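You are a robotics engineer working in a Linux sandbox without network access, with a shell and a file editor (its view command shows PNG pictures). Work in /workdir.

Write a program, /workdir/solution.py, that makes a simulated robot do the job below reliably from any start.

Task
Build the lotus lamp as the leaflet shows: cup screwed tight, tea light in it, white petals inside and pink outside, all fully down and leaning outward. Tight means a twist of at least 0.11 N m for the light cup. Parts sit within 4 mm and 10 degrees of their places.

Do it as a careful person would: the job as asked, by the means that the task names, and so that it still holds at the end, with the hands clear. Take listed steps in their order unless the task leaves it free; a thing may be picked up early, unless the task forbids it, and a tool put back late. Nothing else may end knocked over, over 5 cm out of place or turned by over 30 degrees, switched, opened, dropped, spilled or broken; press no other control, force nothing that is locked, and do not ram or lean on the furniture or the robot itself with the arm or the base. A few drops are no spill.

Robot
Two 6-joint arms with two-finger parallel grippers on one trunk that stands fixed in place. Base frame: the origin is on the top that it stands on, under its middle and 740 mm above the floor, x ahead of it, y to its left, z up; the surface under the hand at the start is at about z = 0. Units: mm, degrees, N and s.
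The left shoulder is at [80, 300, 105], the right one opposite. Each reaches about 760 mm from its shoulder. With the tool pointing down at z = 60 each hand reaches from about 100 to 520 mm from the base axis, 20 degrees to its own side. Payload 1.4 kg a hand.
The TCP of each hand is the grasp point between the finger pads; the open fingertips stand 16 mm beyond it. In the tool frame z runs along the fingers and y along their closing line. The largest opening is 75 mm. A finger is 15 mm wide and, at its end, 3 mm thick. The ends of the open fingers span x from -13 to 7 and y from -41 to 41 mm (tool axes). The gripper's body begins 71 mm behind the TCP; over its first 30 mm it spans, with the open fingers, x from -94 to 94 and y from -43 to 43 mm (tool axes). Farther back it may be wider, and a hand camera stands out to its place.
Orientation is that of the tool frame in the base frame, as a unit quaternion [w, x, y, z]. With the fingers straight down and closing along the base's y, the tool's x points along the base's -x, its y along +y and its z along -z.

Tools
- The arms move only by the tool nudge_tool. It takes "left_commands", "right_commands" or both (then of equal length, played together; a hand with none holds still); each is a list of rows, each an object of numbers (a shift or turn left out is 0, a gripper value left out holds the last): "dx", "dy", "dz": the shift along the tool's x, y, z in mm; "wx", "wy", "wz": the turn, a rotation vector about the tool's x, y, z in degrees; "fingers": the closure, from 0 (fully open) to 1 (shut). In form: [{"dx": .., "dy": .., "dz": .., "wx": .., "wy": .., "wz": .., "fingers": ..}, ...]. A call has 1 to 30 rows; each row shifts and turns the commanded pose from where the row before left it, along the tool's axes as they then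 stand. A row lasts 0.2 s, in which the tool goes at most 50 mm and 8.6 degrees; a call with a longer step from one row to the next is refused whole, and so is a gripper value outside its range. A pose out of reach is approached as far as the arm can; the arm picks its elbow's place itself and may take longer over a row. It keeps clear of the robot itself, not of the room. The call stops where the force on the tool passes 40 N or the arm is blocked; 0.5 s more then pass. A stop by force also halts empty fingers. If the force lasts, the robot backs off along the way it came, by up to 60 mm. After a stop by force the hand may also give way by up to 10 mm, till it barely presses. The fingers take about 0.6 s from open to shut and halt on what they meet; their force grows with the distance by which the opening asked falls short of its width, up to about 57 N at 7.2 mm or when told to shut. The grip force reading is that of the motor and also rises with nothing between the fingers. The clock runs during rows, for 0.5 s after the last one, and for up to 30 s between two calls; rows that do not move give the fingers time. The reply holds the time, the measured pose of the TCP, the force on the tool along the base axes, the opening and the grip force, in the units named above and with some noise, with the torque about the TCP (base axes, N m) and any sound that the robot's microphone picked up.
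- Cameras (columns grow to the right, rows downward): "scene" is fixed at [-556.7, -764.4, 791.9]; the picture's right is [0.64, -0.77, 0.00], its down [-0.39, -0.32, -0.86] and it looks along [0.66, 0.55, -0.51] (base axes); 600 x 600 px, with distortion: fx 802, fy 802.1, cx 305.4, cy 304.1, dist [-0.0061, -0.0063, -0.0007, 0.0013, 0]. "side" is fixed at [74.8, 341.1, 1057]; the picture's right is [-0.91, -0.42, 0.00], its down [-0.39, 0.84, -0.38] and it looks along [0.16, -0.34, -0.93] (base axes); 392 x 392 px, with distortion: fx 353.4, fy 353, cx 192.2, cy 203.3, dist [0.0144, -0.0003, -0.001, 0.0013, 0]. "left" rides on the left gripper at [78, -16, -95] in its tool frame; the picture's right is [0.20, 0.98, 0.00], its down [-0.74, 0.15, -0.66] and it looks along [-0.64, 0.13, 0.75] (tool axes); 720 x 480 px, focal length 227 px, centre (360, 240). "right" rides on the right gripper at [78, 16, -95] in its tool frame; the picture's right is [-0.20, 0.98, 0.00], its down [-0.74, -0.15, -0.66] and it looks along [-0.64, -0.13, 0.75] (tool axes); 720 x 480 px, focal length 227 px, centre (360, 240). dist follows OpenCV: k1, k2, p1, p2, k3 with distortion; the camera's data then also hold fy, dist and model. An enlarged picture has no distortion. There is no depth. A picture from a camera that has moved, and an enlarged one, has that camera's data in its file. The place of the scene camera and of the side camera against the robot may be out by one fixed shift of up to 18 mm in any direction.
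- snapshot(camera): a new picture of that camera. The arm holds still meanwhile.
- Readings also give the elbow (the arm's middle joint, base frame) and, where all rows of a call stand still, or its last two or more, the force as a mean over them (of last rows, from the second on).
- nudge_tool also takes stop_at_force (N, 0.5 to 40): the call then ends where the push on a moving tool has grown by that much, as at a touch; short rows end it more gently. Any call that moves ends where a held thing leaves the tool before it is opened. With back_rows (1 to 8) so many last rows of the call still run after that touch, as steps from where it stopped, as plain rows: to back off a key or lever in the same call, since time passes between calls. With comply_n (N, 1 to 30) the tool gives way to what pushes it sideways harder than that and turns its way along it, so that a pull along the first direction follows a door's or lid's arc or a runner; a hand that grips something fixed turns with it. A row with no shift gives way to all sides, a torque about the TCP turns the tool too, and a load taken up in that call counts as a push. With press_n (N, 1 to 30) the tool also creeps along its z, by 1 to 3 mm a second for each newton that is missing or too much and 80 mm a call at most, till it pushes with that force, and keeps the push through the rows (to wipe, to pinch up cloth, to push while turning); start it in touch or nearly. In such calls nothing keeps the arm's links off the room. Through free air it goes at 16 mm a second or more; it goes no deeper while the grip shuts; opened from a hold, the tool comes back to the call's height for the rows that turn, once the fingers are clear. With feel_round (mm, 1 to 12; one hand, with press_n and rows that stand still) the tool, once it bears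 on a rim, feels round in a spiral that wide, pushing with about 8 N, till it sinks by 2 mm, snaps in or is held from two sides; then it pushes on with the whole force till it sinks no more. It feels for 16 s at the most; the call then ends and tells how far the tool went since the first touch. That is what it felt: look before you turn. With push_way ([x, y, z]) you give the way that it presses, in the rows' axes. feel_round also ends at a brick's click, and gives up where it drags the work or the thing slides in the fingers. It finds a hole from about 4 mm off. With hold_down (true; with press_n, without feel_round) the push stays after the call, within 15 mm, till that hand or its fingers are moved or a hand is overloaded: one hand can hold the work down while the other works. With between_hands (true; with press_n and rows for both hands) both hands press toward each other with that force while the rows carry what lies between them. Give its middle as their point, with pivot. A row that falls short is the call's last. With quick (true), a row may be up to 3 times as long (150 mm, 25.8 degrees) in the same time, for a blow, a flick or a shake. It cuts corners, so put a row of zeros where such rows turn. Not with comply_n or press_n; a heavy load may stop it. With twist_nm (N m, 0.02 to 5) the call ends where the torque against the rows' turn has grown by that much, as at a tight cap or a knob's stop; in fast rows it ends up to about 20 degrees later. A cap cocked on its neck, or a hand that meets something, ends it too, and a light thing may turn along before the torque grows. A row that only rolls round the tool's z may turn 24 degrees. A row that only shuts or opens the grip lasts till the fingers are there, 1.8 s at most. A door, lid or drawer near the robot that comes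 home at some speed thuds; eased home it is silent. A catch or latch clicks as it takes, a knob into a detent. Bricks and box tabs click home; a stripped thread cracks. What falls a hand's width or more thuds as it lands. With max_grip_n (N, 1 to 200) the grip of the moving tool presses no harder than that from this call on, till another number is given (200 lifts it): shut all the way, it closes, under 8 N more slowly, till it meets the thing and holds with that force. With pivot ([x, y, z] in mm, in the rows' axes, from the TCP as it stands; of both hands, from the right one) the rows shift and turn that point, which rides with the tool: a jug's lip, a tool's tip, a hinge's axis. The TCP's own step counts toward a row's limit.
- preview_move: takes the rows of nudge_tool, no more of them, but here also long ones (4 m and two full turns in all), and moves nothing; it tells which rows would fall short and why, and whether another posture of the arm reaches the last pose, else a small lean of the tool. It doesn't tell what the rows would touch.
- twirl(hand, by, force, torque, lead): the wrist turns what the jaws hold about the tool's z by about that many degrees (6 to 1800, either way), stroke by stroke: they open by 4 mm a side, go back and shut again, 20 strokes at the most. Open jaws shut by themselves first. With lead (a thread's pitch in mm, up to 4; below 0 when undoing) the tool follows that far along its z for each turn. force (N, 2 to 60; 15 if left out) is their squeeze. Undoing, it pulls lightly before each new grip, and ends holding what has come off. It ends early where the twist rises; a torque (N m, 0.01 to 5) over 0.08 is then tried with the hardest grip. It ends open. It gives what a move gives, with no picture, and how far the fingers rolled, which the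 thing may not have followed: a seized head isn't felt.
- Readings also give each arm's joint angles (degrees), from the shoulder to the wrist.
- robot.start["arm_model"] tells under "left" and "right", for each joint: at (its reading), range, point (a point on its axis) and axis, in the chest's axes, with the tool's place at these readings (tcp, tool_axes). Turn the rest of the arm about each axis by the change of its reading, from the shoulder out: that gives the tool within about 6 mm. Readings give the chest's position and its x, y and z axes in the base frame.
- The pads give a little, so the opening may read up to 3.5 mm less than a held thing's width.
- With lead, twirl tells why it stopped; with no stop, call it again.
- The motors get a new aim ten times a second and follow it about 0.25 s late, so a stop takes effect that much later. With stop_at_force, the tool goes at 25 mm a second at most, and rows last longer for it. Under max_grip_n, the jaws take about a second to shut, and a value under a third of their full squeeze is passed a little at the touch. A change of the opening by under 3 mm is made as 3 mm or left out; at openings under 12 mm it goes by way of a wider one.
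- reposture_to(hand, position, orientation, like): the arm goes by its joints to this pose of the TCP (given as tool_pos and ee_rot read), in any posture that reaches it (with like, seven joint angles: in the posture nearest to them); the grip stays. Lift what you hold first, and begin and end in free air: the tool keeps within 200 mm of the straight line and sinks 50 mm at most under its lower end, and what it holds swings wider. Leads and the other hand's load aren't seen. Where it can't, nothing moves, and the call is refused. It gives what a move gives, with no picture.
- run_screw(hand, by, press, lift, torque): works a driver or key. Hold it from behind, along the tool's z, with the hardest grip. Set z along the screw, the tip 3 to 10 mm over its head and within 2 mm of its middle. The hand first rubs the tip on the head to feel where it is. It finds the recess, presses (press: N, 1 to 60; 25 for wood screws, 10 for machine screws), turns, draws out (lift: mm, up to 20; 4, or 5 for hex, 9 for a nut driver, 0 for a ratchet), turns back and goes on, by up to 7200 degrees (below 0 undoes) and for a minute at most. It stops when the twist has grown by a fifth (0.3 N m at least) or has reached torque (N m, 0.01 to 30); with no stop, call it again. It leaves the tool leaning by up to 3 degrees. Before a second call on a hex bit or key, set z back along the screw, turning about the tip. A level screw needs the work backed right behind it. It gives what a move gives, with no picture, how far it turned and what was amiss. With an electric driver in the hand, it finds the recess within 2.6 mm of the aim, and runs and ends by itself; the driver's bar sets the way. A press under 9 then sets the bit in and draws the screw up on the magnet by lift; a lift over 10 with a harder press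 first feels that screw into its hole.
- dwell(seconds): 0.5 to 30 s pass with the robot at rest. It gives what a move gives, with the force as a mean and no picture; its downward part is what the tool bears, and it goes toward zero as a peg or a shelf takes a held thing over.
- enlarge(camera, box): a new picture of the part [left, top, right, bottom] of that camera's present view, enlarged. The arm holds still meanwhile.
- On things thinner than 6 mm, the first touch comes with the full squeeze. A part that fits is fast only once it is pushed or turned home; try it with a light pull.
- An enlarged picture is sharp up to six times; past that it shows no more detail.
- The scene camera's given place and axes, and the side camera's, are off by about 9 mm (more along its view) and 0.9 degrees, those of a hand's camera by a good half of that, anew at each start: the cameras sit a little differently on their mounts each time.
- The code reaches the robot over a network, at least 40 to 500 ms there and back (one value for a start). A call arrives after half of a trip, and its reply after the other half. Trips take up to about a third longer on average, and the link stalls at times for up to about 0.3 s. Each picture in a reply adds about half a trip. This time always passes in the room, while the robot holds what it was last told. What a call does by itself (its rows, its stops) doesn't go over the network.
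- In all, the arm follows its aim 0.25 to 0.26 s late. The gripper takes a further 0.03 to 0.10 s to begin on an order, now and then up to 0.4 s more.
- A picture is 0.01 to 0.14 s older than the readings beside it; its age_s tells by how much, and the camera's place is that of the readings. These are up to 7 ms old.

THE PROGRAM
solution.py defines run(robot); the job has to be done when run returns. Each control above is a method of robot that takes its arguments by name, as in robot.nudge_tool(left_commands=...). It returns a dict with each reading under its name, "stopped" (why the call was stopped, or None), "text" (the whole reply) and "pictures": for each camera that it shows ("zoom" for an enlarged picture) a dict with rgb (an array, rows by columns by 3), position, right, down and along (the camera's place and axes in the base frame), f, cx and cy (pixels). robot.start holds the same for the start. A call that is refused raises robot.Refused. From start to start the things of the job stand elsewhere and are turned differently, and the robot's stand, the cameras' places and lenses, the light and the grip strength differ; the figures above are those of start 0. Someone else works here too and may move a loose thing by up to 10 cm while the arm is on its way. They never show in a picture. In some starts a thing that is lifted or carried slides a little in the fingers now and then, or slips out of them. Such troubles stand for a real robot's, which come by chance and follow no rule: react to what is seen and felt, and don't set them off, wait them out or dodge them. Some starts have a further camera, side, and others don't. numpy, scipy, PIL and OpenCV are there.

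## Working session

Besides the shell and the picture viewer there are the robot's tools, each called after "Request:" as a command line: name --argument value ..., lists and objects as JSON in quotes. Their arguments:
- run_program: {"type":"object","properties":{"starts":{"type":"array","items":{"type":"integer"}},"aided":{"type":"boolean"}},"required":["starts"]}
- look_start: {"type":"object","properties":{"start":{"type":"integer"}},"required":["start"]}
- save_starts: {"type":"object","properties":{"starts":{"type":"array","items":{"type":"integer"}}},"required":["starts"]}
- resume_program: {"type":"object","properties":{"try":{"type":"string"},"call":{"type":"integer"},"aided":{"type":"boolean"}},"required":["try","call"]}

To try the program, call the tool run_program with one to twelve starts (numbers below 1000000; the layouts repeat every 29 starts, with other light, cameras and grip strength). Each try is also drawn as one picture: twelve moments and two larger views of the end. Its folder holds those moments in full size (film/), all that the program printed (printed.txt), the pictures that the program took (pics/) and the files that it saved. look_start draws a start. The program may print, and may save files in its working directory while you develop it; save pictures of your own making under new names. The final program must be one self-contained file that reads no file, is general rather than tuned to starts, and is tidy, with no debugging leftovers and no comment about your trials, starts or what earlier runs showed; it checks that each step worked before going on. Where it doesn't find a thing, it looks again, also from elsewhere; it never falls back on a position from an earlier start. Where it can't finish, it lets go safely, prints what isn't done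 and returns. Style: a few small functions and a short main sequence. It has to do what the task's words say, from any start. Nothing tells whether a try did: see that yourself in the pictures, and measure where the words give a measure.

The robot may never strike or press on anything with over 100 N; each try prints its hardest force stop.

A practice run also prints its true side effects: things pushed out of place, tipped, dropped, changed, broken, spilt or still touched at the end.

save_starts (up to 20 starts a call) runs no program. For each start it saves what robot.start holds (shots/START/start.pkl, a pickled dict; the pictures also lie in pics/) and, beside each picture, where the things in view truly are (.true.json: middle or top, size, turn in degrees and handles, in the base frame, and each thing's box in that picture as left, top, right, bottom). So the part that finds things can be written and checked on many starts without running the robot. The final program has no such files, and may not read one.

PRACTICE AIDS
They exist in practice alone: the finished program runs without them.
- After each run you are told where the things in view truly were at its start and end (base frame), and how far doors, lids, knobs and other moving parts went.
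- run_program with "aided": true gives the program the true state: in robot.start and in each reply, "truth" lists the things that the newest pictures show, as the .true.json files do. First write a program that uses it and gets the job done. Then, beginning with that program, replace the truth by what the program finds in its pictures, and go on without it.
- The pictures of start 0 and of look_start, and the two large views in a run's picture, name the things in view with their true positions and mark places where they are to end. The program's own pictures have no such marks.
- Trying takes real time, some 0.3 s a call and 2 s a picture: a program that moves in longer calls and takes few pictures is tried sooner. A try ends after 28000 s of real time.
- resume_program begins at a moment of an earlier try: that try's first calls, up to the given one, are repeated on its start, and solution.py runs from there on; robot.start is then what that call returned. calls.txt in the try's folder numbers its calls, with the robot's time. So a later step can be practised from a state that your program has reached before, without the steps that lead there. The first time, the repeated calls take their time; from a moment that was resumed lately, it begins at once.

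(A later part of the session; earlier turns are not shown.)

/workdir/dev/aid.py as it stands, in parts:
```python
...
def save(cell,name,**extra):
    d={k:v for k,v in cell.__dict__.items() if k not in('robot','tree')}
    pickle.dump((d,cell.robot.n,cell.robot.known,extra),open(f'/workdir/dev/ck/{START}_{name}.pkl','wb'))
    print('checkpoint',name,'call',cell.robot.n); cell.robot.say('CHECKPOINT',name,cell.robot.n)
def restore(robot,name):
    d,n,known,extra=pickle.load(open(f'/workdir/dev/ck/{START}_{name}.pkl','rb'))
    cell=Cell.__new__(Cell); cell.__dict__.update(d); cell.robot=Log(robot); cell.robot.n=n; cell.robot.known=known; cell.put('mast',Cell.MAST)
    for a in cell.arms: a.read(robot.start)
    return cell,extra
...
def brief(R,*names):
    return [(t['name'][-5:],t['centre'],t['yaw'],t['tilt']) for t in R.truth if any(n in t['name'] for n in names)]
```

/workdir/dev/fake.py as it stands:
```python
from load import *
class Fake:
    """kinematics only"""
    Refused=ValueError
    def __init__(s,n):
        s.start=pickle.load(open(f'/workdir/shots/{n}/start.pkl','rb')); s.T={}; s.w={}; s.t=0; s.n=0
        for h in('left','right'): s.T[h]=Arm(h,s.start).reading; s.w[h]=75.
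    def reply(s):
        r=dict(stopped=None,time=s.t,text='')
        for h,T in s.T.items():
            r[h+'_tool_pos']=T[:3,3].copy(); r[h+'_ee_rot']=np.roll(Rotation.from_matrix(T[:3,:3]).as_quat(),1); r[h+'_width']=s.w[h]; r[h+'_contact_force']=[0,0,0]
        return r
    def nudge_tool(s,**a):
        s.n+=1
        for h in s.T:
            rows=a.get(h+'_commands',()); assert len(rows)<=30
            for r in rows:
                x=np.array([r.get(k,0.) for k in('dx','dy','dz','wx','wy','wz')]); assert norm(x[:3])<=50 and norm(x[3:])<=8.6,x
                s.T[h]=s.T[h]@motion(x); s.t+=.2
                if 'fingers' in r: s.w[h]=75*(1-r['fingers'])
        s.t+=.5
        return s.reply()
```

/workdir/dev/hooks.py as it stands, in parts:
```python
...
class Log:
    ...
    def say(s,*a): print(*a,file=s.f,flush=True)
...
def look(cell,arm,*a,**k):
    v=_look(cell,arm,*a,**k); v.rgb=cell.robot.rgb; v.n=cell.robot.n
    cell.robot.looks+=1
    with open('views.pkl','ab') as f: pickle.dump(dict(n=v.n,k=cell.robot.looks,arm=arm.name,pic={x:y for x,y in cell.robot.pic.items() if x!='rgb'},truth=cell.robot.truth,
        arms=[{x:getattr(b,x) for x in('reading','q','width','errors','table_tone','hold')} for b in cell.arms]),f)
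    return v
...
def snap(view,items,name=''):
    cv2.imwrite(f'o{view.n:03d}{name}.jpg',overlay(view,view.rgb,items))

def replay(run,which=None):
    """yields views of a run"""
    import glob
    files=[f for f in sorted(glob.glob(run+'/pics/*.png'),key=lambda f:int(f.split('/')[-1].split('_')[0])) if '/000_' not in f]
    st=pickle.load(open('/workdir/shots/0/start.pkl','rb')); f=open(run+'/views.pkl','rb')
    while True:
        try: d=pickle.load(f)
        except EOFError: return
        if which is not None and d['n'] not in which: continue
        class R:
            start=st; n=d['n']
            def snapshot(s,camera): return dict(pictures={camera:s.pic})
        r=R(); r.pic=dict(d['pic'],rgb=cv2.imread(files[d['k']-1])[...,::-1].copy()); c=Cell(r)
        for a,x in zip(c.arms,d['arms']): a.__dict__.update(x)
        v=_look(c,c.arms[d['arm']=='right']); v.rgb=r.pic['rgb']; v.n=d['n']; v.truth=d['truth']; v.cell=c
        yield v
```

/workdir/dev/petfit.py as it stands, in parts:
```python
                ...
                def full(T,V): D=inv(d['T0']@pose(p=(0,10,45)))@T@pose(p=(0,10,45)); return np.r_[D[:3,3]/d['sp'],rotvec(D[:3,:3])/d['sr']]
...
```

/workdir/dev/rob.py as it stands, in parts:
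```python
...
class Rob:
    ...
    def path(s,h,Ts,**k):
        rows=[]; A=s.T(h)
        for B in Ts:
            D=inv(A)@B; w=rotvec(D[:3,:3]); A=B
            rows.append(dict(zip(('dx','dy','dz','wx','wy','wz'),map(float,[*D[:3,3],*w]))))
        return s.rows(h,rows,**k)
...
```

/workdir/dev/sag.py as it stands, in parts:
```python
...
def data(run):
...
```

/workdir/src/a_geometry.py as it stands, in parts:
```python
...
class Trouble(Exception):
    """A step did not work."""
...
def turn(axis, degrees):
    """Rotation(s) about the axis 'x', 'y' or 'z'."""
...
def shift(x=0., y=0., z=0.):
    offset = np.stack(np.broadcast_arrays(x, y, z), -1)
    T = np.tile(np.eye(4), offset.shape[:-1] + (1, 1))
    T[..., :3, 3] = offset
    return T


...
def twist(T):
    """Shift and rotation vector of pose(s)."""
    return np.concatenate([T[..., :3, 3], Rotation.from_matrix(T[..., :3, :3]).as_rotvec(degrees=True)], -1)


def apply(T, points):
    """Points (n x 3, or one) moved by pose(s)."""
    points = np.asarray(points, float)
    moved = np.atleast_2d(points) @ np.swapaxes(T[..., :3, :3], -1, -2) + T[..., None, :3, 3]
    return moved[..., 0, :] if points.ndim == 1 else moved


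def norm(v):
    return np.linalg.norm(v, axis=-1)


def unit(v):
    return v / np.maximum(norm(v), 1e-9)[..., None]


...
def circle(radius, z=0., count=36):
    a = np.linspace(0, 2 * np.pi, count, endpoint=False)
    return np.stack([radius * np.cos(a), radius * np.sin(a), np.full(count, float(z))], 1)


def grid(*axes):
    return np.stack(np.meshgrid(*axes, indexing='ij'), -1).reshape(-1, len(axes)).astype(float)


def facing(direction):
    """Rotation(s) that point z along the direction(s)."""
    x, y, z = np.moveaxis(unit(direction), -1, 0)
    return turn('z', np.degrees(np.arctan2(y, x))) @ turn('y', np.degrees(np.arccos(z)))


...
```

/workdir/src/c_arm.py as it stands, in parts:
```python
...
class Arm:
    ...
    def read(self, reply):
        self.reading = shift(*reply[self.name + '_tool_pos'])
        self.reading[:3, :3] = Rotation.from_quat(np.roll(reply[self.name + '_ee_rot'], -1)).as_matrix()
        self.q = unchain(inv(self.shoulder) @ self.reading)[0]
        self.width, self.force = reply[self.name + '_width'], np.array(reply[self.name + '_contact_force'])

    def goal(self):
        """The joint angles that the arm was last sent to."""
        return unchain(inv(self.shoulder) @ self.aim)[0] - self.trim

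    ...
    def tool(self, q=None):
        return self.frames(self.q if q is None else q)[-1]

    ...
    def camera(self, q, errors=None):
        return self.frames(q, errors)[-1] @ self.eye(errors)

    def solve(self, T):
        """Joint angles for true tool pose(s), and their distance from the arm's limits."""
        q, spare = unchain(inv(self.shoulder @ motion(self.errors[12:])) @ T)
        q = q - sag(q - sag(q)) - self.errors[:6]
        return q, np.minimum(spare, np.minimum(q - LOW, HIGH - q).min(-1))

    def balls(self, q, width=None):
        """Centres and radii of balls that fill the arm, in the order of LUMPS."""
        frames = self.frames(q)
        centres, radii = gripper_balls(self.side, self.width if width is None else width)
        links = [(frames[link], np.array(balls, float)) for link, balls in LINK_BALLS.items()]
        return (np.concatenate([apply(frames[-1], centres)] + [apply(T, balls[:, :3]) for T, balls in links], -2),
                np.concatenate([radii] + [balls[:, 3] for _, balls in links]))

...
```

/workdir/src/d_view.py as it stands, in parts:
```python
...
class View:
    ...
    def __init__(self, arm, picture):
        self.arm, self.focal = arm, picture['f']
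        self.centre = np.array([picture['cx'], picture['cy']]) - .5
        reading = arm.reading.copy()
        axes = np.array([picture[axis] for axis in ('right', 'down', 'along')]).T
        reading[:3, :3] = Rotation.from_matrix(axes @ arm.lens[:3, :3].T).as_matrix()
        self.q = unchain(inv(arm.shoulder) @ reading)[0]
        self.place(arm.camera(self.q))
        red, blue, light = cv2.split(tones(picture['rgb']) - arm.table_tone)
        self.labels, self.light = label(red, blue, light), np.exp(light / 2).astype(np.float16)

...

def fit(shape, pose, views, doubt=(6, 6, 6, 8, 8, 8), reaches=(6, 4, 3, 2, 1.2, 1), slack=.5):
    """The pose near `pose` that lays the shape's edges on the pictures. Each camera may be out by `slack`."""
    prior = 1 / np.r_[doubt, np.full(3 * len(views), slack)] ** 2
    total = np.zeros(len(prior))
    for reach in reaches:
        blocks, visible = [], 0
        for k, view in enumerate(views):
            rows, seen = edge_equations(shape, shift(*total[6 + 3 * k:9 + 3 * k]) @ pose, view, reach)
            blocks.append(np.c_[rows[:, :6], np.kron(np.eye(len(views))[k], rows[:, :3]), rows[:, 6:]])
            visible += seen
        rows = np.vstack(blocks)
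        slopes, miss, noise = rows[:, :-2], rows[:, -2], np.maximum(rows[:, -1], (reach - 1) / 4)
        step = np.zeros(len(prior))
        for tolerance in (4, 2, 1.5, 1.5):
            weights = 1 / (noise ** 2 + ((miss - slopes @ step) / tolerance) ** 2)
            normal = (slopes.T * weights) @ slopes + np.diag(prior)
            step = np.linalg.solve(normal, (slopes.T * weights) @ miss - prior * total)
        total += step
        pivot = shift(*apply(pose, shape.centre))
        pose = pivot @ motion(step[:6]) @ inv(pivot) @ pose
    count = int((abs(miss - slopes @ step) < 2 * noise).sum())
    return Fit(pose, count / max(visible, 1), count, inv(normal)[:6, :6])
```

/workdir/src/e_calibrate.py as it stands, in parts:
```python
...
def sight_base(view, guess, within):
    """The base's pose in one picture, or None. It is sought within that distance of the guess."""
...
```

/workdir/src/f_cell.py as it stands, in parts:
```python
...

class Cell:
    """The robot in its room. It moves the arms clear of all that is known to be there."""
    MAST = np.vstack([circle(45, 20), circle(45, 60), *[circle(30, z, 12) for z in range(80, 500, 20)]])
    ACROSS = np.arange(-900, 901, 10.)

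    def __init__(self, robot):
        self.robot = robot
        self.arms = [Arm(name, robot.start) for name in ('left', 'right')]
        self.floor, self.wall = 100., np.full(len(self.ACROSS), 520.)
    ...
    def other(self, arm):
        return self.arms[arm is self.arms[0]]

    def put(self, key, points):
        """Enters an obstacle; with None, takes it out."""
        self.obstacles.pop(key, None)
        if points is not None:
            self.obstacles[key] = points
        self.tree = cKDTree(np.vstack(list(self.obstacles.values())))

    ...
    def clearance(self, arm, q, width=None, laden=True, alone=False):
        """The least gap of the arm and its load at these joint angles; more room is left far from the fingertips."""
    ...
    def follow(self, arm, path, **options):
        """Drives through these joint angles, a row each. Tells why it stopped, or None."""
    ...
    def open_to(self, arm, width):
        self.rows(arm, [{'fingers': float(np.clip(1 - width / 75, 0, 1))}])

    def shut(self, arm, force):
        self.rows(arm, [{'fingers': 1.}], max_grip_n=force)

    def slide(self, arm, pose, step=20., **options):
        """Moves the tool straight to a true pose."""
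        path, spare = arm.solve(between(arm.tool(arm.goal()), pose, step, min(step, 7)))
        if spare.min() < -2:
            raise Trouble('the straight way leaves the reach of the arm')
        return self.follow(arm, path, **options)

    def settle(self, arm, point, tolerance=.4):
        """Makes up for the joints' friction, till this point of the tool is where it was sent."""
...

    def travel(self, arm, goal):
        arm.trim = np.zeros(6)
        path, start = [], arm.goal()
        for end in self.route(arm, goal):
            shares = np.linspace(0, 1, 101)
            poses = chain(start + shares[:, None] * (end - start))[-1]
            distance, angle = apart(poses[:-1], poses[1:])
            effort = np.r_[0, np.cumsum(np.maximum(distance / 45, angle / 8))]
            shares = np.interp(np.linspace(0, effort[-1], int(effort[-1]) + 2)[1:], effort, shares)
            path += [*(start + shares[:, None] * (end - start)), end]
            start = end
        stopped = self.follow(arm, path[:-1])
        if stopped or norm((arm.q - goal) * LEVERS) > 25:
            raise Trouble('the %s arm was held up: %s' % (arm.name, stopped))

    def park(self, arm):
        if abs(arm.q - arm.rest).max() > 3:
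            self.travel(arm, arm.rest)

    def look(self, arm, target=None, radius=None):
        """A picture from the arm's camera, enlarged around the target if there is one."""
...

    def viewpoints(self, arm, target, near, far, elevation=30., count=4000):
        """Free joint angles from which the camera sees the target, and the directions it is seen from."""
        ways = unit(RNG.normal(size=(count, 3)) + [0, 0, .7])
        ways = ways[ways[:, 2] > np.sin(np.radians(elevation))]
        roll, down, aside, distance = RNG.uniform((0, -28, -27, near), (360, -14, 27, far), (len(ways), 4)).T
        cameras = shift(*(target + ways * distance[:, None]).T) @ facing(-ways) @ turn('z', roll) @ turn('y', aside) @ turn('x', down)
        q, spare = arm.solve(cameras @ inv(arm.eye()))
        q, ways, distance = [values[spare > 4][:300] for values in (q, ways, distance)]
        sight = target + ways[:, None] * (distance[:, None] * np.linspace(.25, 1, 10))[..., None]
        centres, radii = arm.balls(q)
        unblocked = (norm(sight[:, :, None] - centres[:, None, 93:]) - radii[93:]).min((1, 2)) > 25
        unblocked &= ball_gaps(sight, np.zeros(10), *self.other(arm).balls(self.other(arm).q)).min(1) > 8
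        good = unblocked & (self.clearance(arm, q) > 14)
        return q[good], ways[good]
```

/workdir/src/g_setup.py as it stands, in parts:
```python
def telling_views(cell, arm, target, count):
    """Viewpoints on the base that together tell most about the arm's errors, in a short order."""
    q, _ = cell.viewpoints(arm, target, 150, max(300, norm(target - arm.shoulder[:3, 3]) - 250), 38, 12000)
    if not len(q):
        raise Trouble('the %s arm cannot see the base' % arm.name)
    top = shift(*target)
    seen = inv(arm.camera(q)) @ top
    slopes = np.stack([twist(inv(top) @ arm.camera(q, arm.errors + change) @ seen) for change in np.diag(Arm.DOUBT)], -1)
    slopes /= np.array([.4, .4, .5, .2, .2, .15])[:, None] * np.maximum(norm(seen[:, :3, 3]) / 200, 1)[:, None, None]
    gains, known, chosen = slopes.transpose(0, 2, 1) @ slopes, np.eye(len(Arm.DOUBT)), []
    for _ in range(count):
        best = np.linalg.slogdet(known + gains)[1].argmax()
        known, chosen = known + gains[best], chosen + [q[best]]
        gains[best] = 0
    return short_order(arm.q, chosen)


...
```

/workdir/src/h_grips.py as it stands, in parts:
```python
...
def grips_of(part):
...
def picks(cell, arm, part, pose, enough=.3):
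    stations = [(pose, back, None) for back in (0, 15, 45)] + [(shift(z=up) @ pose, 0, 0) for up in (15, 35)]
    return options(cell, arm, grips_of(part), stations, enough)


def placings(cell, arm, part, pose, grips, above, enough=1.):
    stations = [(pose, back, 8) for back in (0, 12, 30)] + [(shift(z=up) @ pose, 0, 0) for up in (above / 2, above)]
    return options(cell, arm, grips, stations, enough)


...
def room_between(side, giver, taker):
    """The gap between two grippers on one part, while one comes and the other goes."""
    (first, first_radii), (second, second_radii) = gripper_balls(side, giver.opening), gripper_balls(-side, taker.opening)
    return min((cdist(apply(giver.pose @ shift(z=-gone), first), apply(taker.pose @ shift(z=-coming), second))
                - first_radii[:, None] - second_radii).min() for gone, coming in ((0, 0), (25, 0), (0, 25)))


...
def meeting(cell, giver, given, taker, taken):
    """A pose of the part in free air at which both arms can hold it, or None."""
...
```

Request:
resume_program --try "016_start0" --call 105 --aided true

```text
start 0: the program ran to its end; ended at 265 s after 38 calls; force stops 0; side effects: lo cup is still touched; picture: runs/017_start0/film.png
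truly, at the start (base frame, mm): lotus base middle [387.0, 7.0, 32.0], turned 94.0 degrees; lotus petal middle [273.0, 288.0, 24.0], turned -112.0 degrees; lotus petal middle [301.0, 412.0, 4.0], turned 36.0 degrees; lotus petal middle [165.0, -50.0, 4.0], turned -142.0 degrees; lotus petal middle [499.0, 151.0, 4.0], turned 177.0 degrees; lotus petal middle [349.0, 134.0, 23.0], turned -2.0 degrees; lotus petal middle [531.0, -272.0, 4.0], turned -66.0 degrees; lotus petal middle [104.0, -152.0, 11.0], turned 57.0 degrees; lotus petal middle [401.0, -358.0, 11.0], turned -80.0 degrees; lotus petal middle [206.0, -285.0, 4.0], turned 92.0 degrees; lotus petal middle [206.0, -148.0, 11.0], turned -162.0 degrees; battery tea light middle [248.0, 9.0, 23.0], turned -107.0 degrees; light cup middle [195.0, 187.0, 14.0], turned -120.0 degrees; petal rack middle [347.0, 225.0, 14.0], turned -90.0 degrees; petal rack middle [347.0, -225.0, 14.0], turned -90.0 degrees; tail feather middle [407.0, -457.0, 10.0], turned -2.0 degrees
truly, at the end (base frame, mm): lotus base middle [387.0, 8.0, 32.0], turned 93.0 degrees; lotus petal middle [273.0, 288.0, 24.0], turned -112.0 degrees; lotus petal middle [301.0, 412.0, 4.0], turned 36.0 degrees; lotus petal middle [165.0, -50.0, 4.0], turned -142.0 degrees; lotus petal middle [499.0, 151.0, 4.0], turned 177.0 degrees; lotus petal middle [348.0, 134.0, 23.0], turned -2.0 degrees; lotus petal middle [531.0, -272.0, 4.0], turned -66.0 degrees; lotus petal middle [104.0, -152.0, 11.0], turned 57.0 degrees; lotus petal middle [401.0, -358.0, 11.0], turned -80.0 degrees; lotus petal middle [206.0, -285.0, 4.0], turned 92.0 degrees; lotus petal middle [206.0, -148.0, 11.0], turned -162.0 degrees; battery tea light middle [248.0,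 9.0, 23.0], turned -107.0 degrees; light cup middle [387.0, 8.0, 67.0], turned 149.0 degrees; petal rack middle [347.0, -225.0, 14.0], turned -90.0 degrees; petal rack middle [347.0, 225.0, 14.0], turned -90.0 degrees; leaflet middle [646.0, 0.0, 133.0], turned -90.0 degrees
None [([387.0, 7.0, 32.0], 94.0), ([387.0, 7.0, 69.0], -134.0)] M [0.05, 0.12, 0.05] 67
None [([387.0, 7.0, 32.0], 94.0), ([387.0, 7.0, 68.0], 98.0)] M [-0.16, -0.31, 0.09] 68
None [([387.0, 8.0, 32.0], 93.0), ([387.0, 8.0, 68.0], -31.0)] M [0.12, 0.05, 0.1] 68
checkpoint scr2 call 123
None [([387.0, 8.0, 32.0], 93.0), ([387.0, 8.0, 67.0], -160.0)] M [0.05, 0.11, 0.03] 68
stopped in row 10 (left hand): the torque grew by the amount asked; the commanded pose is now the measured one [([387.0, 8.0, 32.0], 93.0), ([387.0, 8.0, 67.0], 160.0)] M [0.05, -0.03, -0.13] -18
stopped in row 3 (left hand): the torque grew by the amount asked; the commanded pose is now the measured one [([387.0, 8.0, 32.0], 93.0), ([387.0, 8.0, 67.0], 152.0)] M [-0.09, 0.02, -0.16] -55
stopped in row 3 (left hand): the torque grew by the amount asked; the commanded pose is now the measured one [([387.0, 8.0, 32.0], 93.0), ([387.0, 8.0, 67.0], 149.0)] M [0.02, 0.04, -0.1] -56
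```

```bash
cd /workdir; cat > solution.py <<'E'
import sys
sys.path.insert(0,'/workdir/dev')
from aid import *
def run(robot):
    cell,X=restore(robot,'scr2'); R=cell.robot; base=X['base']; G=X['G']; first=X['first']-5
    arm=cell.arms[0]; other=cell.other(arm)
    def st(tag):
        M=R.last.get('left_moment');q=arm.q[5]; t=[l for l in R.last['text'].split('\n') if 'sound' in l or 'hear' in l]; R.snapshot(camera='side'); print(str(tag)[:18],[b[1:3] for b in brief(R,'cup','base')],'M',M,round(q),t)
    at=lambda z,a: base@shift(z=z)@turn('z',a)@inv(arm.hold)
    z=57
    for nm in (.15,.2,.25,.3,.4,.6):
        cell.shut(arm,30)
        s=cell.follow(arm,arm.solve(at(z,first-np.linspace(0,24,13)[1:]))[0],twist_nm=nm); print(nm,end=' '); st(s)
        cell.open_to(arm,58)
        now=twist(inv(base)@arm.tool()@arm.hold)[5]
        cell.follow(arm,arm.solve(at(z,np.linspace(now,first,6)[1:]))[0])
E
```

```text
(no output)
```

Request:
resume_program --try "017_start0" --call 143 --aided true

```text
start 0: the program ran to its end; ended at 301 s after 30 calls; force stops 0; side effects: none; picture: runs/018_start0/film.png
truly, at the start (base frame, mm): lotus base middle [387.0, 7.0, 32.0], turned 94.0 degrees; lotus petal middle [273.0, 288.0, 24.0], turned -112.0 degrees; lotus petal middle [301.0, 412.0, 4.0], turned 36.0 degrees; lotus petal middle [165.0, -50.0, 4.0], turned -142.0 degrees; lotus petal middle [499.0, 151.0, 4.0], turned 177.0 degrees; lotus petal middle [349.0, 134.0, 23.0], turned -2.0 degrees; lotus petal middle [531.0, -272.0, 4.0], turned -66.0 degrees; lotus petal middle [104.0, -152.0, 11.0], turned 57.0 degrees; lotus petal middle [401.0, -358.0, 11.0], turned -80.0 degrees; lotus petal middle [206.0, -285.0, 4.0], turned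 92.0 degrees; lotus petal middle [206.0, -148.0, 11.0], turned -162.0 degrees; battery tea light middle [248.0, 9.0, 23.0], turned -107.0 degrees; light cup middle [195.0, 187.0, 14.0], turned -120.0 degrees; petal rack middle [347.0, 225.0, 14.0], turned -90.0 degrees; petal rack middle [347.0, -225.0, 14.0], turned -90.0 degrees; tail feather middle [407.0, -457.0, 10.0], turned -2.0 degrees
truly, at the end (base frame, mm): lotus base middle [392.0, 6.0, 32.0], turned 77.0 degrees; lotus petal middle [273.0, 288.0, 24.0], turned -112.0 degrees; lotus petal middle [301.0, 412.0, 4.0], turned 36.0 degrees; lotus petal middle [165.0, -50.0, 4.0], turned -142.0 degrees; lotus petal middle [499.0, 151.0, 4.0], turned 177.0 degrees; lotus petal middle [348.0, 134.0, 23.0], turned -2.0 degrees; lotus petal middle [531.0, -272.0, 4.0], turned -66.0 degrees; lotus petal middle [104.0, -152.0, 11.0], turned 57.0 degrees; lotus petal middle [401.0, -358.0, 11.0], turned -80.0 degrees; lotus petal middle [206.0, -285.0, 4.0], turned 92.0 degrees; lotus petal middle [206.0, -148.0, 11.0], turned -162.0 degrees; battery tea light middle [248.0, 9.0, 23.0], turned -107.0 degrees; light cup middle [392.0, 6.0, 67.0], turned 132.0 degrees; petal rack middle [347.0, -225.0, 14.0], turned -90.0 degrees; petal rack middle [347.0, 225.0, 14.0], turned -90.0 degrees; leaflet middle [646.0, 0.0, 133.0], turned -90.0 degrees
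0.15 stopped in row 3 ( [([387.0, 8.0, 32.0], 93.0), ([387.0, 8.0, 67.0], 149.0)] M [-0.02, 0.0, -0.13] -59 []
0.2 stopped in row 4 ( [([387.0, 8.0, 32.0], 93.0), ([387.0, 8.0, 67.0], 149.0)] M [0.04, -0.02, -0.1] -57 []
0.25 stopped in row 3 ( [([387.0, 7.0, 32.0], 93.0), ([387.0, 7.0, 67.0], 149.0)] M [-0.04, -0.02, -0.01] -58 []
0.3 stopped in row 3 ( [([387.0, 7.0, 32.0], 93.0), ([387.0, 7.0, 67.0], 149.0)] M [0.03, 0.03, -0.01] -58 []
0.4 stopped in row 4 ( [([387.0, 7.0, 32.0], 93.0), ([387.0, 7.0, 67.0], 149.0)] M [-0.08, -0.11, -0.08] -57 []
0.6 None [([392.0, 6.0, 32.0], 77.0), ([392.0, 6.0, 67.0], 132.0)] M [0.0, -0.03, 0.43] -38 []
```

```bash
cd /workdir; grep -A2 twist_nm runs/017_start0/log.txt | cut -c1-220 | grep -v '^--'; grep -A2 twist_nm runs/018_start0/log.txt | cut -c1-220| grep -v '^--'
```

```text
#109 t=185.0 nudge_tool left n=27 {'twist_nm': 0.15} [391.8, 6.0, 86.3] F [-1.0, 1.0, -0.5] M [0.05, 0.12, 0.05] w 43.9 16.4 
    lag [ 0.19 -0.21 -1.43] [-0.8   0.67  0.57] q [-42.  41.  56.  79.  12.  67.]
#111 t=186.2 nudge_tool left n=1  [393.4, 7.6, 86.9] F [-2.4, 0.0, -2.1] M [-0.04, 0.05, 0.01] w 58.0 0.1 
#114 t=199.0 nudge_tool left n=27 {'twist_nm': 0.15} [392.1, 5.7, 88.0] F [-6.6, 4.0, -0.5] M [-0.16, -0.31, 0.09] w 43.9 15.7 
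    lag [ 0.49 -0.51  0.27] [-1.1   0.85  0.24] q [-42.  41.  56.  79.  12.  68.]
#116 t=200.2 nudge_tool left n=1  [393.6, 8.6, 87.5] F [3.5, -3.0, 2.3] M [-0.03, 0.04, 0.03] w 58.0 0.0 
#119 t=213.9 nudge_tool left n=27 {'twist_nm': 0.15} [391.9, 6.3, 88.8] F [4.2, -6.7, 1.8] M [0.12, 0.05, 0.1] w 43.9 16.2 
    lag [0.29 0.09 1.07] [-1.22  1.05  0.39] q [-42.  41.  56.  79.  13.  68.]
#121 t=215.0 nudge_tool left n=1  [394.0, 8.6, 89.3] F [-2.3, 2.0, -1.2] M [-0.05, 0.01, 0.03] w 58.0 0.1 
#124 t=228.7 nudge_tool left n=27 {'twist_nm': 0.15} [391.8, 6.6, 89.5] F [2.5, -5.5, 3.1] M [0.05, 0.11, 0.03] w 43.9 17.3 
    lag [0.19 0.39 1.77] [-1.86  1.18  0.47] q [-42.  41.  56.  79.  13.  68.]
#126 t=229.9 nudge_tool left n=1  [395.4, 9.6, 90.6] F [-4.4, 1.6, -1.8] M [-0.02, 0.02, 0.03] w 58.0 0.1 
#129 t=240.5 nudge_tool left n=27 {'twist_nm': 0.15} [395.2, 10.5, 90.3] F [4.2, -2.9, 2.4] M [0.05, -0.03, -0.13] w 43.9 16.9 STOP stopped in row 10 (left hand): the torque grew by the amount asked; the commanded pose i
    | stopped in row 10 (left hand): the torque grew by the amount asked; the commanded pose is now the measured one
    lag [3.59 4.29 2.57] [ 0.74 -0.66 88.5 ] q [-40.  40.  58.  72.  -4. -18.]
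#134 t=249.0 nudge_tool left n=27 {'twist_nm': 0.15} [386.9, 10.7, 87.7] F [-3.4, 3.4, 0.1] M [-0.09, 0.02, -0.16] w 44.6 16.6 STOP stopped in row 3 (left hand): the torque grew by the amount asked; the commanded pose is
    | stopped in row 3 (left hand): the torque grew by the amount asked; the commanded pose is now the measured one
    lag [-4.71  4.49 -0.03] [  3.09  -2.48 124.79] q [-41.  41.  57.  78. -10. -55.]
#139 t=257.3 nudge_tool left n=27 {'twist_nm': 0.15} [387.5, 10.5, 87.9] F [-0.4, 0.7, -0.6] M [0.02, 0.04, -0.1] w 44.3 16.9 STOP stopped in row 3 (left hand): the torque grew by the amount asked; the commanded pose is 
    | stopped in row 3 (left hand): the torque grew by the amount asked; the commanded pose is now the measured one
    lag [-4.11  4.29  0.17] [  2.8   -2.82 126.31] q [-41.  41.  57.  78. -11. -56.]
#125 t=266.4 nudge_tool left n=12 {'twist_nm': 0.15} [387.0, 10.8, 86.9] F [1.8, -0.6, 1.6] M [-0.02, 0.0, -0.13] w 44.3 27.4 STOP stopped in row 3 (left hand): the torque grew by the amount asked; the commanded pose is 
    | stopped in row 3 (left hand): the torque grew by the amount asked; the commanded pose is now the measured one
    lag [-2.03  0.58 -0.83] [ 0.53 -0.42 22.94] q [-41.  41.  57.  78. -11. -59.]
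#130 t=272.1 nudge_tool left n=12 {'twist_nm': 0.2} [386.9, 11.3, 88.2] F [0.7, -0.5, 1.9] M [0.04, -0.02, -0.1] w 44.3 26.0 STOP stopped in row 4 (left hand): the torque grew by the amount asked; the commanded pose is n
    | stopped in row 4 (left hand): the torque grew by the amount asked; the commanded pose is now the measured one
    lag [-2.13  1.08  0.47] [ 0.41 -0.26 21.76] q [-41.  40.  57.  78. -11. -57.]
#135 t=277.6 nudge_tool left n=12 {'twist_nm': 0.25} [386.5, 10.3, 88.0] F [1.5, -0.8, 0.5] M [-0.04, -0.02, -0.01] w 44.3 26.6 STOP stopped in row 3 (left hand): the torque grew by the amount asked; the commanded pose i
    | stopped in row 3 (left hand): the torque grew by the amount asked; the commanded pose is now the measured one
    lag [-2.53  0.08  0.27] [ 0.58 -0.29 22.48] q [-41.  41.  57.  79. -11. -58.]
#140 t=283.0 nudge_tool left n=12 {'twist_nm': 0.3} [387.5, 10.8, 87.9] F [1.4, -2.3, 1.2] M [0.03, 0.03, -0.01] w 44.3 26.9 STOP stopped in row 3 (left hand): the torque grew by the amount asked; the commanded pose is n
    | stopped in row 3 (left hand): the torque grew by the amount asked; the commanded pose is now the measured one
    lag [-1.53  0.58  0.17] [ 0.48 -0.28 22.24] q [-41.  41.  57.  79. -11. -58.]
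#145 t=288.9 nudge_tool left n=12 {'twist_nm': 0.4} [386.7, 10.0, 88.2] F [-4.2, 3.8, -0.1] M [-0.08, -0.11, -0.08] w 44.3 26.2 STOP stopped in row 4 (left hand): the torque grew by the amount asked; the commanded pose i
    | stopped in row 4 (left hand): the torque grew by the amount asked; the commanded pose is now the measured one
    lag [-2.33 -0.22  0.47] [ 0.22 -0.24 21.4 ] q [-41.  40.  57.  78. -11. -57.]
#150 t=298.5 nudge_tool left n=12 {'twist_nm': 0.6} [391.2, 8.5, 86.2] F [2.5, -4.2, 0.2] M [0.0, -0.03, 0.43] w 43.9 27.0 
    lag [ 2.17 -1.72 -1.53] [-0.31 -0.48  2.52] q [-41.  40.  58.  74.  -8. -38.]
#152 t=299.7 nudge_tool left n=1  [390.2, 10.2, 87.4] F [-1.8, 2.2, -2.5] M [0.0, -0.07, 0.04] w 58.0 0.1 
```

```bash
cd /workdir; python - <<'E'
s=open('src/d_view.py').read()
s=s.replace('''        self.arm, self.focal = arm, picture['f']
''','''        self.arm, self.focal = arm, picture['f']
        self.slack = 1.5    # by how much the camera's place may be out
''')
s=s.replace('''reaches=(6, 4, 3, 2, 1.2, 1), slack=.5):
    """The pose near `pose` that lays the shape's edges on the pictures. Each camera may be out by `slack`."""
    prior = 1 / np.r_[doubt, np.full(3 * len(views), slack)] ** 2''','''reaches=(6, 4, 3, 2, 1.2, 1)):
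    """The pose near `pose` that lays the shape's edges on the pictures, as the last one of them has it."""
    prior = 1 / np.r_[doubt, np.repeat([view.slack for view in views[:-1]] + [.01], 3)] ** 2''')
open('src/d_view.py','w').write(s)
s=open('src/e_calibrate.py').read()
s=s.replace(', .01)',')')
open('src/e_calibrate.py','w').write(s)
s=open('src/f_cell.py').read()
a=s.index('    def viewpoints(')
s=s[:a]+'''    def viewpoints(self, arm, target, near, far, elevation=30., count=4000):
        """Free joint angles from which the camera looks at the target, and the directions it is seen from."""
        ways = unit(RNG.normal(size=(count, 3)) + [0, 0, .7])
        ways = ways[ways[:, 2] > np.sin(np.radians(elevation))]
        roll, down, aside, distance = RNG.uniform((0, -28, -27, near), (360, -14, 27, far), (len(ways), 4)).T
        cameras = shift(*(target + ways * distance[:, None]).T) @ facing(-ways) @ turn('z', roll) @ turn('y', aside) @ turn('x', down)
        q, spare = arm.solve(cameras @ inv(arm.eye()))
        q, ways, eyes = [values[spare > 4][:300] for values in (q, ways, cameras[:, :3, 3])]
        centres, radii = arm.balls(q)
        good = in_sight(eyes, target[None], centres[:, 93:], radii[93:] + 25)[:, 0] & (self.clearance(arm, q) > 14)
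        return q[good], ways[good]

    def visible(self, arm, eyes, points):
        """Which of the points the arm's camera sees from each of these places."""
        near = self.tree.data[self.tree.query_ball_point(points.mean(0), 130)]
        near = near[(cdist(near, points).min(1) > 7) & (near[:, 2] > points[:, 2].min())]
        near = np.unique(np.round(near / 6) * 6, axis=0)
        centres, radii = self.other(arm).balls(self.other(arm).q)
        return in_sight(eyes, points, near, 4.5) & in_sight(eyes, points, centres, radii * 1.15 + 1, 1e3)
'''
s=s.replace('''class Cell:''','''def in_sight(eyes, points, centres, radii, beyond=0.):
    """For each eye and point: whether the line through them misses the balls, up to so far beyond the point."""
    rays, offsets = points - eyes[:, None], centres - eyes[:, None]
    along = unit(rays) @ offsets.transpose(0, 2, 1)
    hit = (offsets ** 2).sum(-1)[:, None] - along ** 2 < radii ** 2
    return ~(hit & (along > 0) & (along < norm(rays)[..., None] + beyond)).any(-1)


class Cell:''')
open('src/f_cell.py','w').write(s)
s=open('src/g_setup.py').read()
s=s.replace('''38, 12000)
''','''38, 12000)
    q = q[cell.visible(arm, arm.camera(q)[:, :3, 3], target + circle(40, count=6)).mean(1) > .8]
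''')
open('src/g_setup.py','w').write(s)
E
cat > src/i_hands.py <<'E'


# ---------------------------------------------------------------- measuring, taking and passing parts

FINGERTIPS = np.array([0, 0, TIP])
APPROACH = 45.


@dataclass(eq=False)
class Thing:
    part: Part
    pose: np.ndarray


def close_views(cell, arm, points, radius, count=2, elevation=30., known=()):
    """Enlarged pictures that best tell where these points are, with those already `known`."""
    def gains(eyes, seen):
        rays = points.mean(0) - eyes
        across = np.eye(3) - unit(rays)[:, :, None] * unit(rays)[:, None]
        return across * (seen ** 2 / (.3 + norm(rays) / 500) ** 2)[:, None, None]

    target, points = points.mean(0), points[::len(points) // 16 + 1]
    q = np.vstack([cell.viewpoints(arm, target, near, far, elevation)[0] for near, far in ((130, 230), (230, 420))])
    eyes = arm.camera(q)[:, :3, 3]
    ground = eyes + (target - eyes) * (eyes[:, 2] / (eyes[:, 2] - target[2]))[:, None]
    plain = (ground[:, 0] > -50) & (ground[:, 0] < 570)
    gain = gains(eyes, cell.visible(arm, eyes, points).mean(1) * np.where(plain, 1, .6))
    views, told = [], np.eye(3) / 4 + sum(gains(view.pose[None, :3, 3], .6)[0] for view in known)
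    for _ in range(min(count, len(q))):
        best = (np.linalg.slogdet(told + gain)[1] - norm((q - arm.q) * LEVERS) / 600).argmax()
        told, gain[best] = told + gain[best], 0
        cell.travel(arm, q[best])
        views.append(cell.look(arm, target, radius))
    return views


def sure(found):
    return found.share > .6 and found.count > 30


def measure(cell, arm, part, pose, doubt=(6, 6, 6, 8, 8, 8)):
    """The part's pose from two close looks, and these."""
    views = close_views(cell, arm, apply(pose, part.balls), norm(part.skin - part.centre).max() + 18)
    found = fit(part, pose, views, doubt)
    if not sure(found):
        raise Trouble('the %s is not where it was' % part.name)
    return found.pose, views


def seize(cell, arm, part, pose, grip, views, force):
    """From the approach pose: looks once more, moves in and shuts the fingers on the part."""
    view = cell.look(arm, apply(pose, part.centre), norm(part.skin - part.centre).max() + 10)
    pose = fit(part, pose, views + [view], (3, 3, 3, 2, 2, 2), (4, 3, 2, 1.2, 1)).pose
    cell.slide(arm, pose @ grip.pose @ shift(z=-10), 12)
    cell.slide(arm, pose @ grip.pose, 4)
    cell.settle(arm, FINGERTIPS, 1.)
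    cell.shut(arm, force)
    if not -4.5 < arm.width - grip.width < 2.5:
        raise Trouble('the fingers missed the %s' % part.name)
    arm.load, arm.hold = part, inv(arm.tool()) @ pose


def chains(cell, part, pose, places, above):
    """Ways to bring the part to one of the places, the best first: each is the place and a list of (arm, grip)."""
    first = {arm: picks(cell, arm, part, pose) for arm in cell.arms}
    last = {arm: {} for arm in cell.arms}
    for arm, (key, place) in itertools.product(cell.arms, places.items()):
        for grip, cost in placings(cell, arm, part, place, grips_of(part), above).items():
            last[arm][grip] = min(last[arm].get(grip, (99, key)), (cost, key))
    ways = []
    for arm in cell.arms:
        other = cell.other(arm)
        for grip, cost in sorted(first[arm].items(), key=lambda item: item[1])[:40]:
            if grip in last[arm]:
                ways.append((cost + last[arm][grip][0], last[arm][grip][1], [(arm, grip)]))
            ways += [(cost + more + 3, key, [(arm, grip), (other, taken)])
                     for taken, (more, key) in sorted(last[other].items(), key=lambda item: item[1])[:60]]
    for cost, key, steps in sorted(ways, key=lambda way: way[0]):
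        if len(steps) == 1:
            yield cost, key, steps, None
        elif room_between(steps[0][0].side, steps[0][1], steps[1][1]) > 4:
            place = meeting(cell, *steps[0], *steps[1])
            if place is not None:
                yield cost, key, steps, place
E
cat > dev/t9.py <<'E'
import sys; sys.path.insert(0,'dev')
from aid import *
from fake import Fake
cell,X=restore(Fake(0),'cal'); base=X['base']
for k,part,pose in X['things']:
    if part in(CUP,LIGHT): cell.put(k,None); continue
cell.put('cup',apply(base@shift(z=53),CUP.skin)); cell.put('light',apply(base@shift(z=69),LIGHT.skin))
for k,part,pose in X['things']:
    if part in(CUP,LIGHT): continue
    cell.put(k,None); t=time.time()
    places={i:base@s@shift(z=-SLOT_DEPTH) for i,s in enumerate(part.slots)}
    print(k,part.name,pose[:3,3].round(0))
    for c,key,steps,pl in itertools.islice(chains(cell,part,pose,places,45),2):
        print('   ',round(c,1),key,[(a.name,g.name,g.pose[:3,2].round(1)) for a,g in steps],None if pl is None else pl[:3,3].round(0))
    print('   t',round(time.time()-t,1)); cell.put(k,apply(pose,part.skin))
E
python dev/t9.py
```

```text
1 pink petal [231. 304.  16.]
    6.3 4 [('left', 'blade edges', array([ 0. ,  0.8, -0.6]))] None
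    6.8 4 [('left', 'blade edges', array([ 0. ,  0.6, -0.8]))] None
   t 0.7
2 pink petal [332. 371.   2.]
    4.7 4 [('left', 'blade edges', array([ 0. ,  0.8, -0.6]))] None
    4.9 4 [('left', 'blade edges', array([ 0. ,  0.6, -0.8]))] None
   t 0.5
3 pink petal [134. -13.   2.]
    4.9 0 [('right', 'blade edges', array([ 0. ,  0.8, -0.6]))] None
    5.0 0 [('right', 'blade edges', array([ 0. ,  0.6, -0.8]))] None
   t 0.5
4 pink petal [502. 194.   2.]
    5.9 3 [('left', 'tab edges', array([ 0. ,  0.9, -0.3])), ('right', 'blade faces', array([-0.2, -0.7, -0.7]))] [337.  91. 258.]
    5.9 2 [('left', 'tab edges', array([ 0. ,  0.9, -0.3])), ('right', 'blade faces', array([ 0.2, -0.7, -0.7]))] [218. -50. 154.]
   t 0.6
5 pink petal [347.  84.  14.]
    6.3 4 [('left', 'tab edges', array([ 0. ,  0.3, -0.9])), ('right', 'blade faces', array([-0.9, -0. , -0.4]))] [360. 110. 216.]
    6.3 1 [('left', 'tab edges', array([ 0. ,  0.3, -0.9])), ('right', 'blade faces', array([ 0.9,  0.1, -0.3]))] [277. -95. 201.]
   t 0.6
6 white petal [ 484. -295.    2.]
    6.9 3 [('right', 'blade edges', array([0. , 0.9, 0.3])), ('left', 'blade faces', array([-0.7,  0. , -0.7]))] [368.  59. 258.]
    6.9 1 [('right', 'blade edges', array([0. , 0.9, 0.3])), ('left', 'blade faces', array([ 0.7,  0. , -0.7]))] [395.   1. 286.]
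   t 0.6
7 white petal [  62. -126.   10.]
    5.6 3 [('right', 'tab edges', array([-0., -1., -0.])), ('left', 'blade faces', array([-0.7,  0. , -0.7]))] [369. -44. 163.]
    5.6 1 [('right', 'tab edges', array([-0., -1., -0.])), ('left', 'blade faces', array([ 0.7,  0. , -0.7]))] [259.   1. 170.]
   t 0.4
8 white petal [ 442. -354.   10.]
    5.6 3 [('right', 'tab edges', array([-0., -1., -0.])), ('left', 'blade faces', array([-0.7,  0. , -0.7]))] [369. -44. 163.]
    5.6 1 [('right', 'tab edges', array([-0., -1., -0.])), ('left', 'blade faces', array([ 0.7,  0. , -0.7]))] [259.   1. 170.]
   t 0.4
9 white petal [ 248. -285.    2.]
   t 0.4
10 white petal [ 217. -194.   10.]
    5.4 3 [('right', 'tab edges', array([-0. , -1. ,  0.2])), ('left', 'blade faces', array([-0.7,  0. , -0.7]))] [202. -30. 164.]
    5.4 1 [('right', 'tab edges', array([-0. , -1. ,  0.2])), ('left', 'blade faces', array([ 0.7,  0. , -0.7]))] [314.   3. 250.]
   t 0.5
```

```bash
cd /workdir; cat >> src/i_hands.py <<'E'


def pick_up(cell, arm, thing, grip, views, force):
    cell.travel(arm, arm.solve(thing.pose @ grip.pose @ shift(z=-APPROACH))[0], grip.opening)
    cell.put(thing, None)
    seize(cell, arm, thing.part, thing.pose, grip, views, force)
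    cell.slide(arm, shift(z=35) @ arm.tool(arm.goal()), 12)


def let_go(cell, arm, opening, back=APPROACH):
    cell.open_to(arm, opening)
    arm.load = None
    cell.slide(arm, arm.tool(arm.goal()) @ shift(z=-back), 15)


def hand_over(cell, giver, given, taker, taken, place, force):
    part = giver.load
    cell.park(taker)
    cell.travel(giver, giver.solve(place @ given.pose)[0])
    pose, views = measure(cell, taker, part, giver.tool() @ giver.hold)
    cell.travel(taker, taker.solve(pose @ taken.pose @ shift(z=-APPROACH))[0], taken.opening)
    seize(cell, taker, part, pose, taken, views, force)
    let_go(cell, giver, given.opening)
E
cat > src/j_lamp.py <<'E'


# ---------------------------------------------------------------- building the lamp

def anchor(view, base):
    """Shifts the picture's camera so that it shows the base where it is taken to be. Tells whether that worked."""
    found = fit(BASE, base, [view], (2, 2, 2, .3, .3, .5), (4, 3, 2, 1.2, 1, 1))
    view.place(base @ inv(found.pose) @ view.pose)
    view.slack = .2
    return found


def sight_load(cell, arm, base, points):
    """Measures the part in the hand against the base, with both cameras."""
    part, pose = arm.load, arm.tool() @ arm.hold
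    views = [cell.look(arm, points.mean(0), 85)]
    views += close_views(cell, cell.other(arm), points, 85, 2, 22)
    founds = [anchor(view, base) for view in views]
    found = fit(part, pose, views[::-1], (3, 3, 3, 4, 4, 4))
    arm.hold = inv(arm.tool()) @ found.pose
    return found, views, founds
E
python - <<'E'
s=open('src/f_cell.py').read()
s=s.replace('''    def travel(self, arm, goal):
        arm.trim = np.zeros(6)
''','''    def travel(self, arm, goal, opening=None):
        """Goes to these joint angles by a free way, with the fingers so far open."""
        if opening is not None and opening < arm.width - 1:
            self.open_to(arm, opening)
        arm.trim = np.zeros(6)
''')
s=s.replace('''            raise Trouble('the %s arm was held up: %s' % (arm.name, stopped))
''','''            raise Trouble('the %s arm was held up: %s' % (arm.name, stopped))
        if opening is not None and opening > arm.width + 1:
            self.open_to(arm, opening)
''')
open('src/f_cell.py','w').write(s)
s=open('dev/hooks.py').read()
s=s.replace('''def replay(''','''_fit=load.fit
SNAP=[True]
def fit(shape,pose,views,*a,**k):
    f=_fit(shape,pose,views,*a,**k)
    R=getattr(views[-1],'R',None)
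    if R is not None and shape is not DRUM:
        R.say('    fit',getattr(shape,'name','base'),[v.n for v in views],'moved',twist(inv(pose@shift(*shape.centre))@f.pose@shift(*shape.centre)),'share %.2f n %d'%(f.share,f.count))
        if SNAP[0] and shape is not BASE:
            for v in views: snap(v,[(shape,f.pose)])
    return f
load.fit=fit
def replay(''').replace("v.n=cell.robot.n\n","v.n=cell.robot.n; v.R=cell.robot\n",1)
open('dev/hooks.py','w').write(s)
E
cat > solution.py <<'E'
import sys
sys.path.insert(0,'/workdir/dev')
from aid import *
def run(robot):
    cell,X=restore(robot,'scr2'); R=cell.robot; R.n=143; base=X['base']; G=X['G']
    arm=cell.arms[0]; other=cell.other(arm)
    arm.aim=arm.reading
    let_go(cell,arm,60,30)
    cell.put('cup',apply(base@shift(z=53),CUP.skin))
    things=[]
    for k,part,pose in X['things']:
        cell.put(k,None)
        if part is not CUP: things.append(Thing(part,pose)); cell.put(things[-1],apply(pose,part.skin))
    cell.park(other)
    v=close_views(cell,arm,apply(base,BASE.rims),100,1,50)[0]; f=sight_base(v,base,15); print(twist(inv(base)@f.pose)); base=shift(*f.pose[:2,3])@turn('z',twist(f.pose)[5])
    t=[t for t in things if t.part is LIGHT][0]; things.remove(t)
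    pose,views=measure(cell,arm,LIGHT,t.pose,(6,6,2,.5,.5,.5)); t.pose=shift(*pose[:3,3]); cell.put(t,None)
    opts=picks(cell,arm,LIGHT,t.pose); cell.put(t,apply(t.pose,LIGHT.skin))
    A=np.arange(0,360,10.)
    def room(g): return (arm.solve(base@shift(z=[[70],[105]])@turn('z',A)@g.pose)[1]).min(0)
    grip=min(opts,key=lambda g:opts[g]+30/max(room(g).max(),.1)); a=A[room(grip).argmax()]
    pick_up(cell,arm,t,grip,views,15)
    at=lambda z: base@shift(z=z)@turn('z',a)@inv(arm.hold)
    cell.travel(arm,arm.solve(at(105))[0]); cell.slide(arm,at(88),6)
    f,views,fs=sight_load(cell,arm,base,apply(base@shift(z=88),LIGHT.balls)); print('light rel',twist(inv(base)@f.pose),f.share,brief(R,'tea','base'))
    for z in (84,78,72,68,66):
        cell.slide(arm,at(z),3); R.snapshot(camera='side'); print(z,(inv(base)@arm.tool()@arm.hold)[:3,3],brief(R,'tea'))
    let_go(cell,arm,50,35); R.snapshot(camera='side'); print(brief(R,'tea','base'))
    cell.put('light',apply(base@shift(z=69),LIGHT.skin))
    save(cell,'light',base=base,G=G,things=things)
E
```

```text
(no output)
```

Request:
resume_program --try "017_start0" --call 143 --aided true

```text
start 0: the program ran to its end; ended at 309 s after 37 calls; force stops 0; side effects: none; picture: runs/019_start0/film.png
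truly, at the start (base frame, mm): lotus base middle [387.0, 7.0, 32.0], turned 94.0 degrees; lotus petal middle [273.0, 288.0, 24.0], turned -112.0 degrees; lotus petal middle [301.0, 412.0, 4.0], turned 36.0 degrees; lotus petal middle [165.0, -50.0, 4.0], turned -142.0 degrees; lotus petal middle [499.0, 151.0, 4.0], turned 177.0 degrees; lotus petal middle [349.0, 134.0, 23.0], turned -2.0 degrees; lotus petal middle [531.0, -272.0, 4.0], turned -66.0 degrees; lotus petal middle [104.0, -152.0, 11.0], turned 57.0 degrees; lotus petal middle [401.0, -358.0, 11.0], turned -80.0 degrees; lotus petal middle [206.0, -285.0, 4.0], turned 92.0 degrees; lotus petal middle [206.0, -148.0, 11.0], turned -162.0 degrees; battery tea light middle [248.0, 9.0, 23.0], turned -107.0 degrees; light cup middle [195.0, 187.0, 14.0], turned -120.0 degrees; petal rack middle [347.0, 225.0, 14.0], turned -90.0 degrees; petal rack middle [347.0, -225.0, 14.0], turned -90.0 degrees; tail feather middle [407.0, -457.0, 10.0], turned -2.0 degrees
truly, at the end (base frame, mm): lotus base middle [387.0, 8.0, 32.0], turned 93.0 degrees; lotus petal middle [273.0, 288.0, 24.0], turned -112.0 degrees; lotus petal middle [301.0, 412.0, 4.0], turned 36.0 degrees; lotus petal middle [165.0, -50.0, 4.0], turned -142.0 degrees; lotus petal middle [499.0, 151.0, 4.0], turned 177.0 degrees; lotus petal middle [348.0, 134.0, 23.0], turned -2.0 degrees; lotus petal middle [531.0, -272.0, 4.0], turned -66.0 degrees; lotus petal middle [104.0, -152.0, 11.0], turned 57.0 degrees; lotus petal middle [401.0, -358.0, 11.0], turned -80.0 degrees; lotus petal middle [206.0, -285.0, 4.0], turned 92.0 degrees; lotus petal middle [206.0, -148.0, 11.0], turned -162.0 degrees; battery tea light middle [386.0,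 8.0, 92.0], turned -103.0 degrees; light cup middle [387.0, 8.0, 67.0], turned 149.0 degrees; petal rack middle [347.0, -225.0, 14.0], turned -90.0 degrees; petal rack middle [347.0, 225.0, 14.0], turned -90.0 degrees; leaflet middle [646.0, 0.0, 133.0], turned -90.0 degrees
[ 1.05  2.38  0.03 -0.19  0.09 -0.32]
light rel [-0.85  2.52 88.79  1.28  1.44  1.37] 0.6705202312138728 [(' base', [387.0, 8.0, 32.0], 93.0, 0), ('light', [386.0, 10.0, 109.0], -101.0, 0)]
84 [-0.23  0.78 83.39] [('light', [386.0, 9.0, 104.0], -102.0, 2)]
78 [-0.5   0.4  78.01] [('light', [386.0, 9.0, 99.0], -102.0, 2)]
72 [ 0.14  0.01 72.92] [('light', [386.0, 8.0, 94.0], -102.0, 2)]
68 [ 0.11  0.5  71.84] [('light', [386.0, 8.0, 93.0], -103.0, 2)]
66 [ 0.15  0.04 71.37] [('light', [386.0, 8.0, 93.0], -103.0, 3)]
[(' base', [387.0, 8.0, 32.0], 93.0, 0), ('light', [386.0, 8.0, 92.0], -103.0, 0)]
checkpoint light call 180
```

```bash
cd /workdir; cat > solution.py <<'E'
import sys
sys.path.insert(0,'/workdir/dev')
from aid import *
def near(R,p):
    R.snapshot(camera='side'); c=[t for t in R.truth if t['name']=='lotus petal']
    t=min(c,key=lambda t:norm(np.array(t['centre'])-p)); return t['centre'],t['yaw'],t['tilt']
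def run(robot):
    cell,X=restore(robot,'light'); R=cell.robot; base=X['base']; G=X['G']; things=X['things']
    L,Rt=cell.arms; cell.park(L)
    t=min(things,key=lambda t:norm(t.pose[:2,3]-(442,-354))); things.remove(t); part=t.part
    t.pose,views=measure(cell,Rt,part,t.pose); cell.put(t,None)
    places={i:base@s@shift(z=-SLOT_DEPTH) for i,s in enumerate(part.slots)}
    c,key,steps,pl=next(chains(cell,part,t.pose,places,45)); print(c,key,[(a.name,g.name) for a,g in steps])
    cell.put(t,apply(t.pose,part.skin))
    pick_up(cell,steps[0][0],t,steps[0][1],views,25)
    hand_over(cell,*steps[0],*steps[1],pl,40)
    arm,grip=steps[-1]; seat=places[key]
    cell.park(cell.other(arm))
    at=lambda z: shift(z=z)@seat@inv(arm.hold)
    cell.travel(arm,arm.solve(at(45))[0]); cell.slide(arm,at(27),6)
    tab=apply(seat,grid((-9,0,9),(-3,3),(21,30,45)))
    f,views,fs=sight_load(cell,arm,base,tab); print('rel',twist(inv(seat)@f.pose),f.share,near(R,seat[:3,3]))
    save(cell,'hover',base=base,G=G,things=things,seat=seat,grip=grip,name=arm.name)
    for z in (24,21,17,12,6,0,-3,-6):
        cell.slide(arm,at(z),3); print(z,twist(inv(seat)@arm.tool()@arm.hold),arm.force,near(R,seat[:3,3]))
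    let_go(cell,arm,grip.width+8,35); print(near(R,seat[:3,3]))
E
```

```text
(no output)
```

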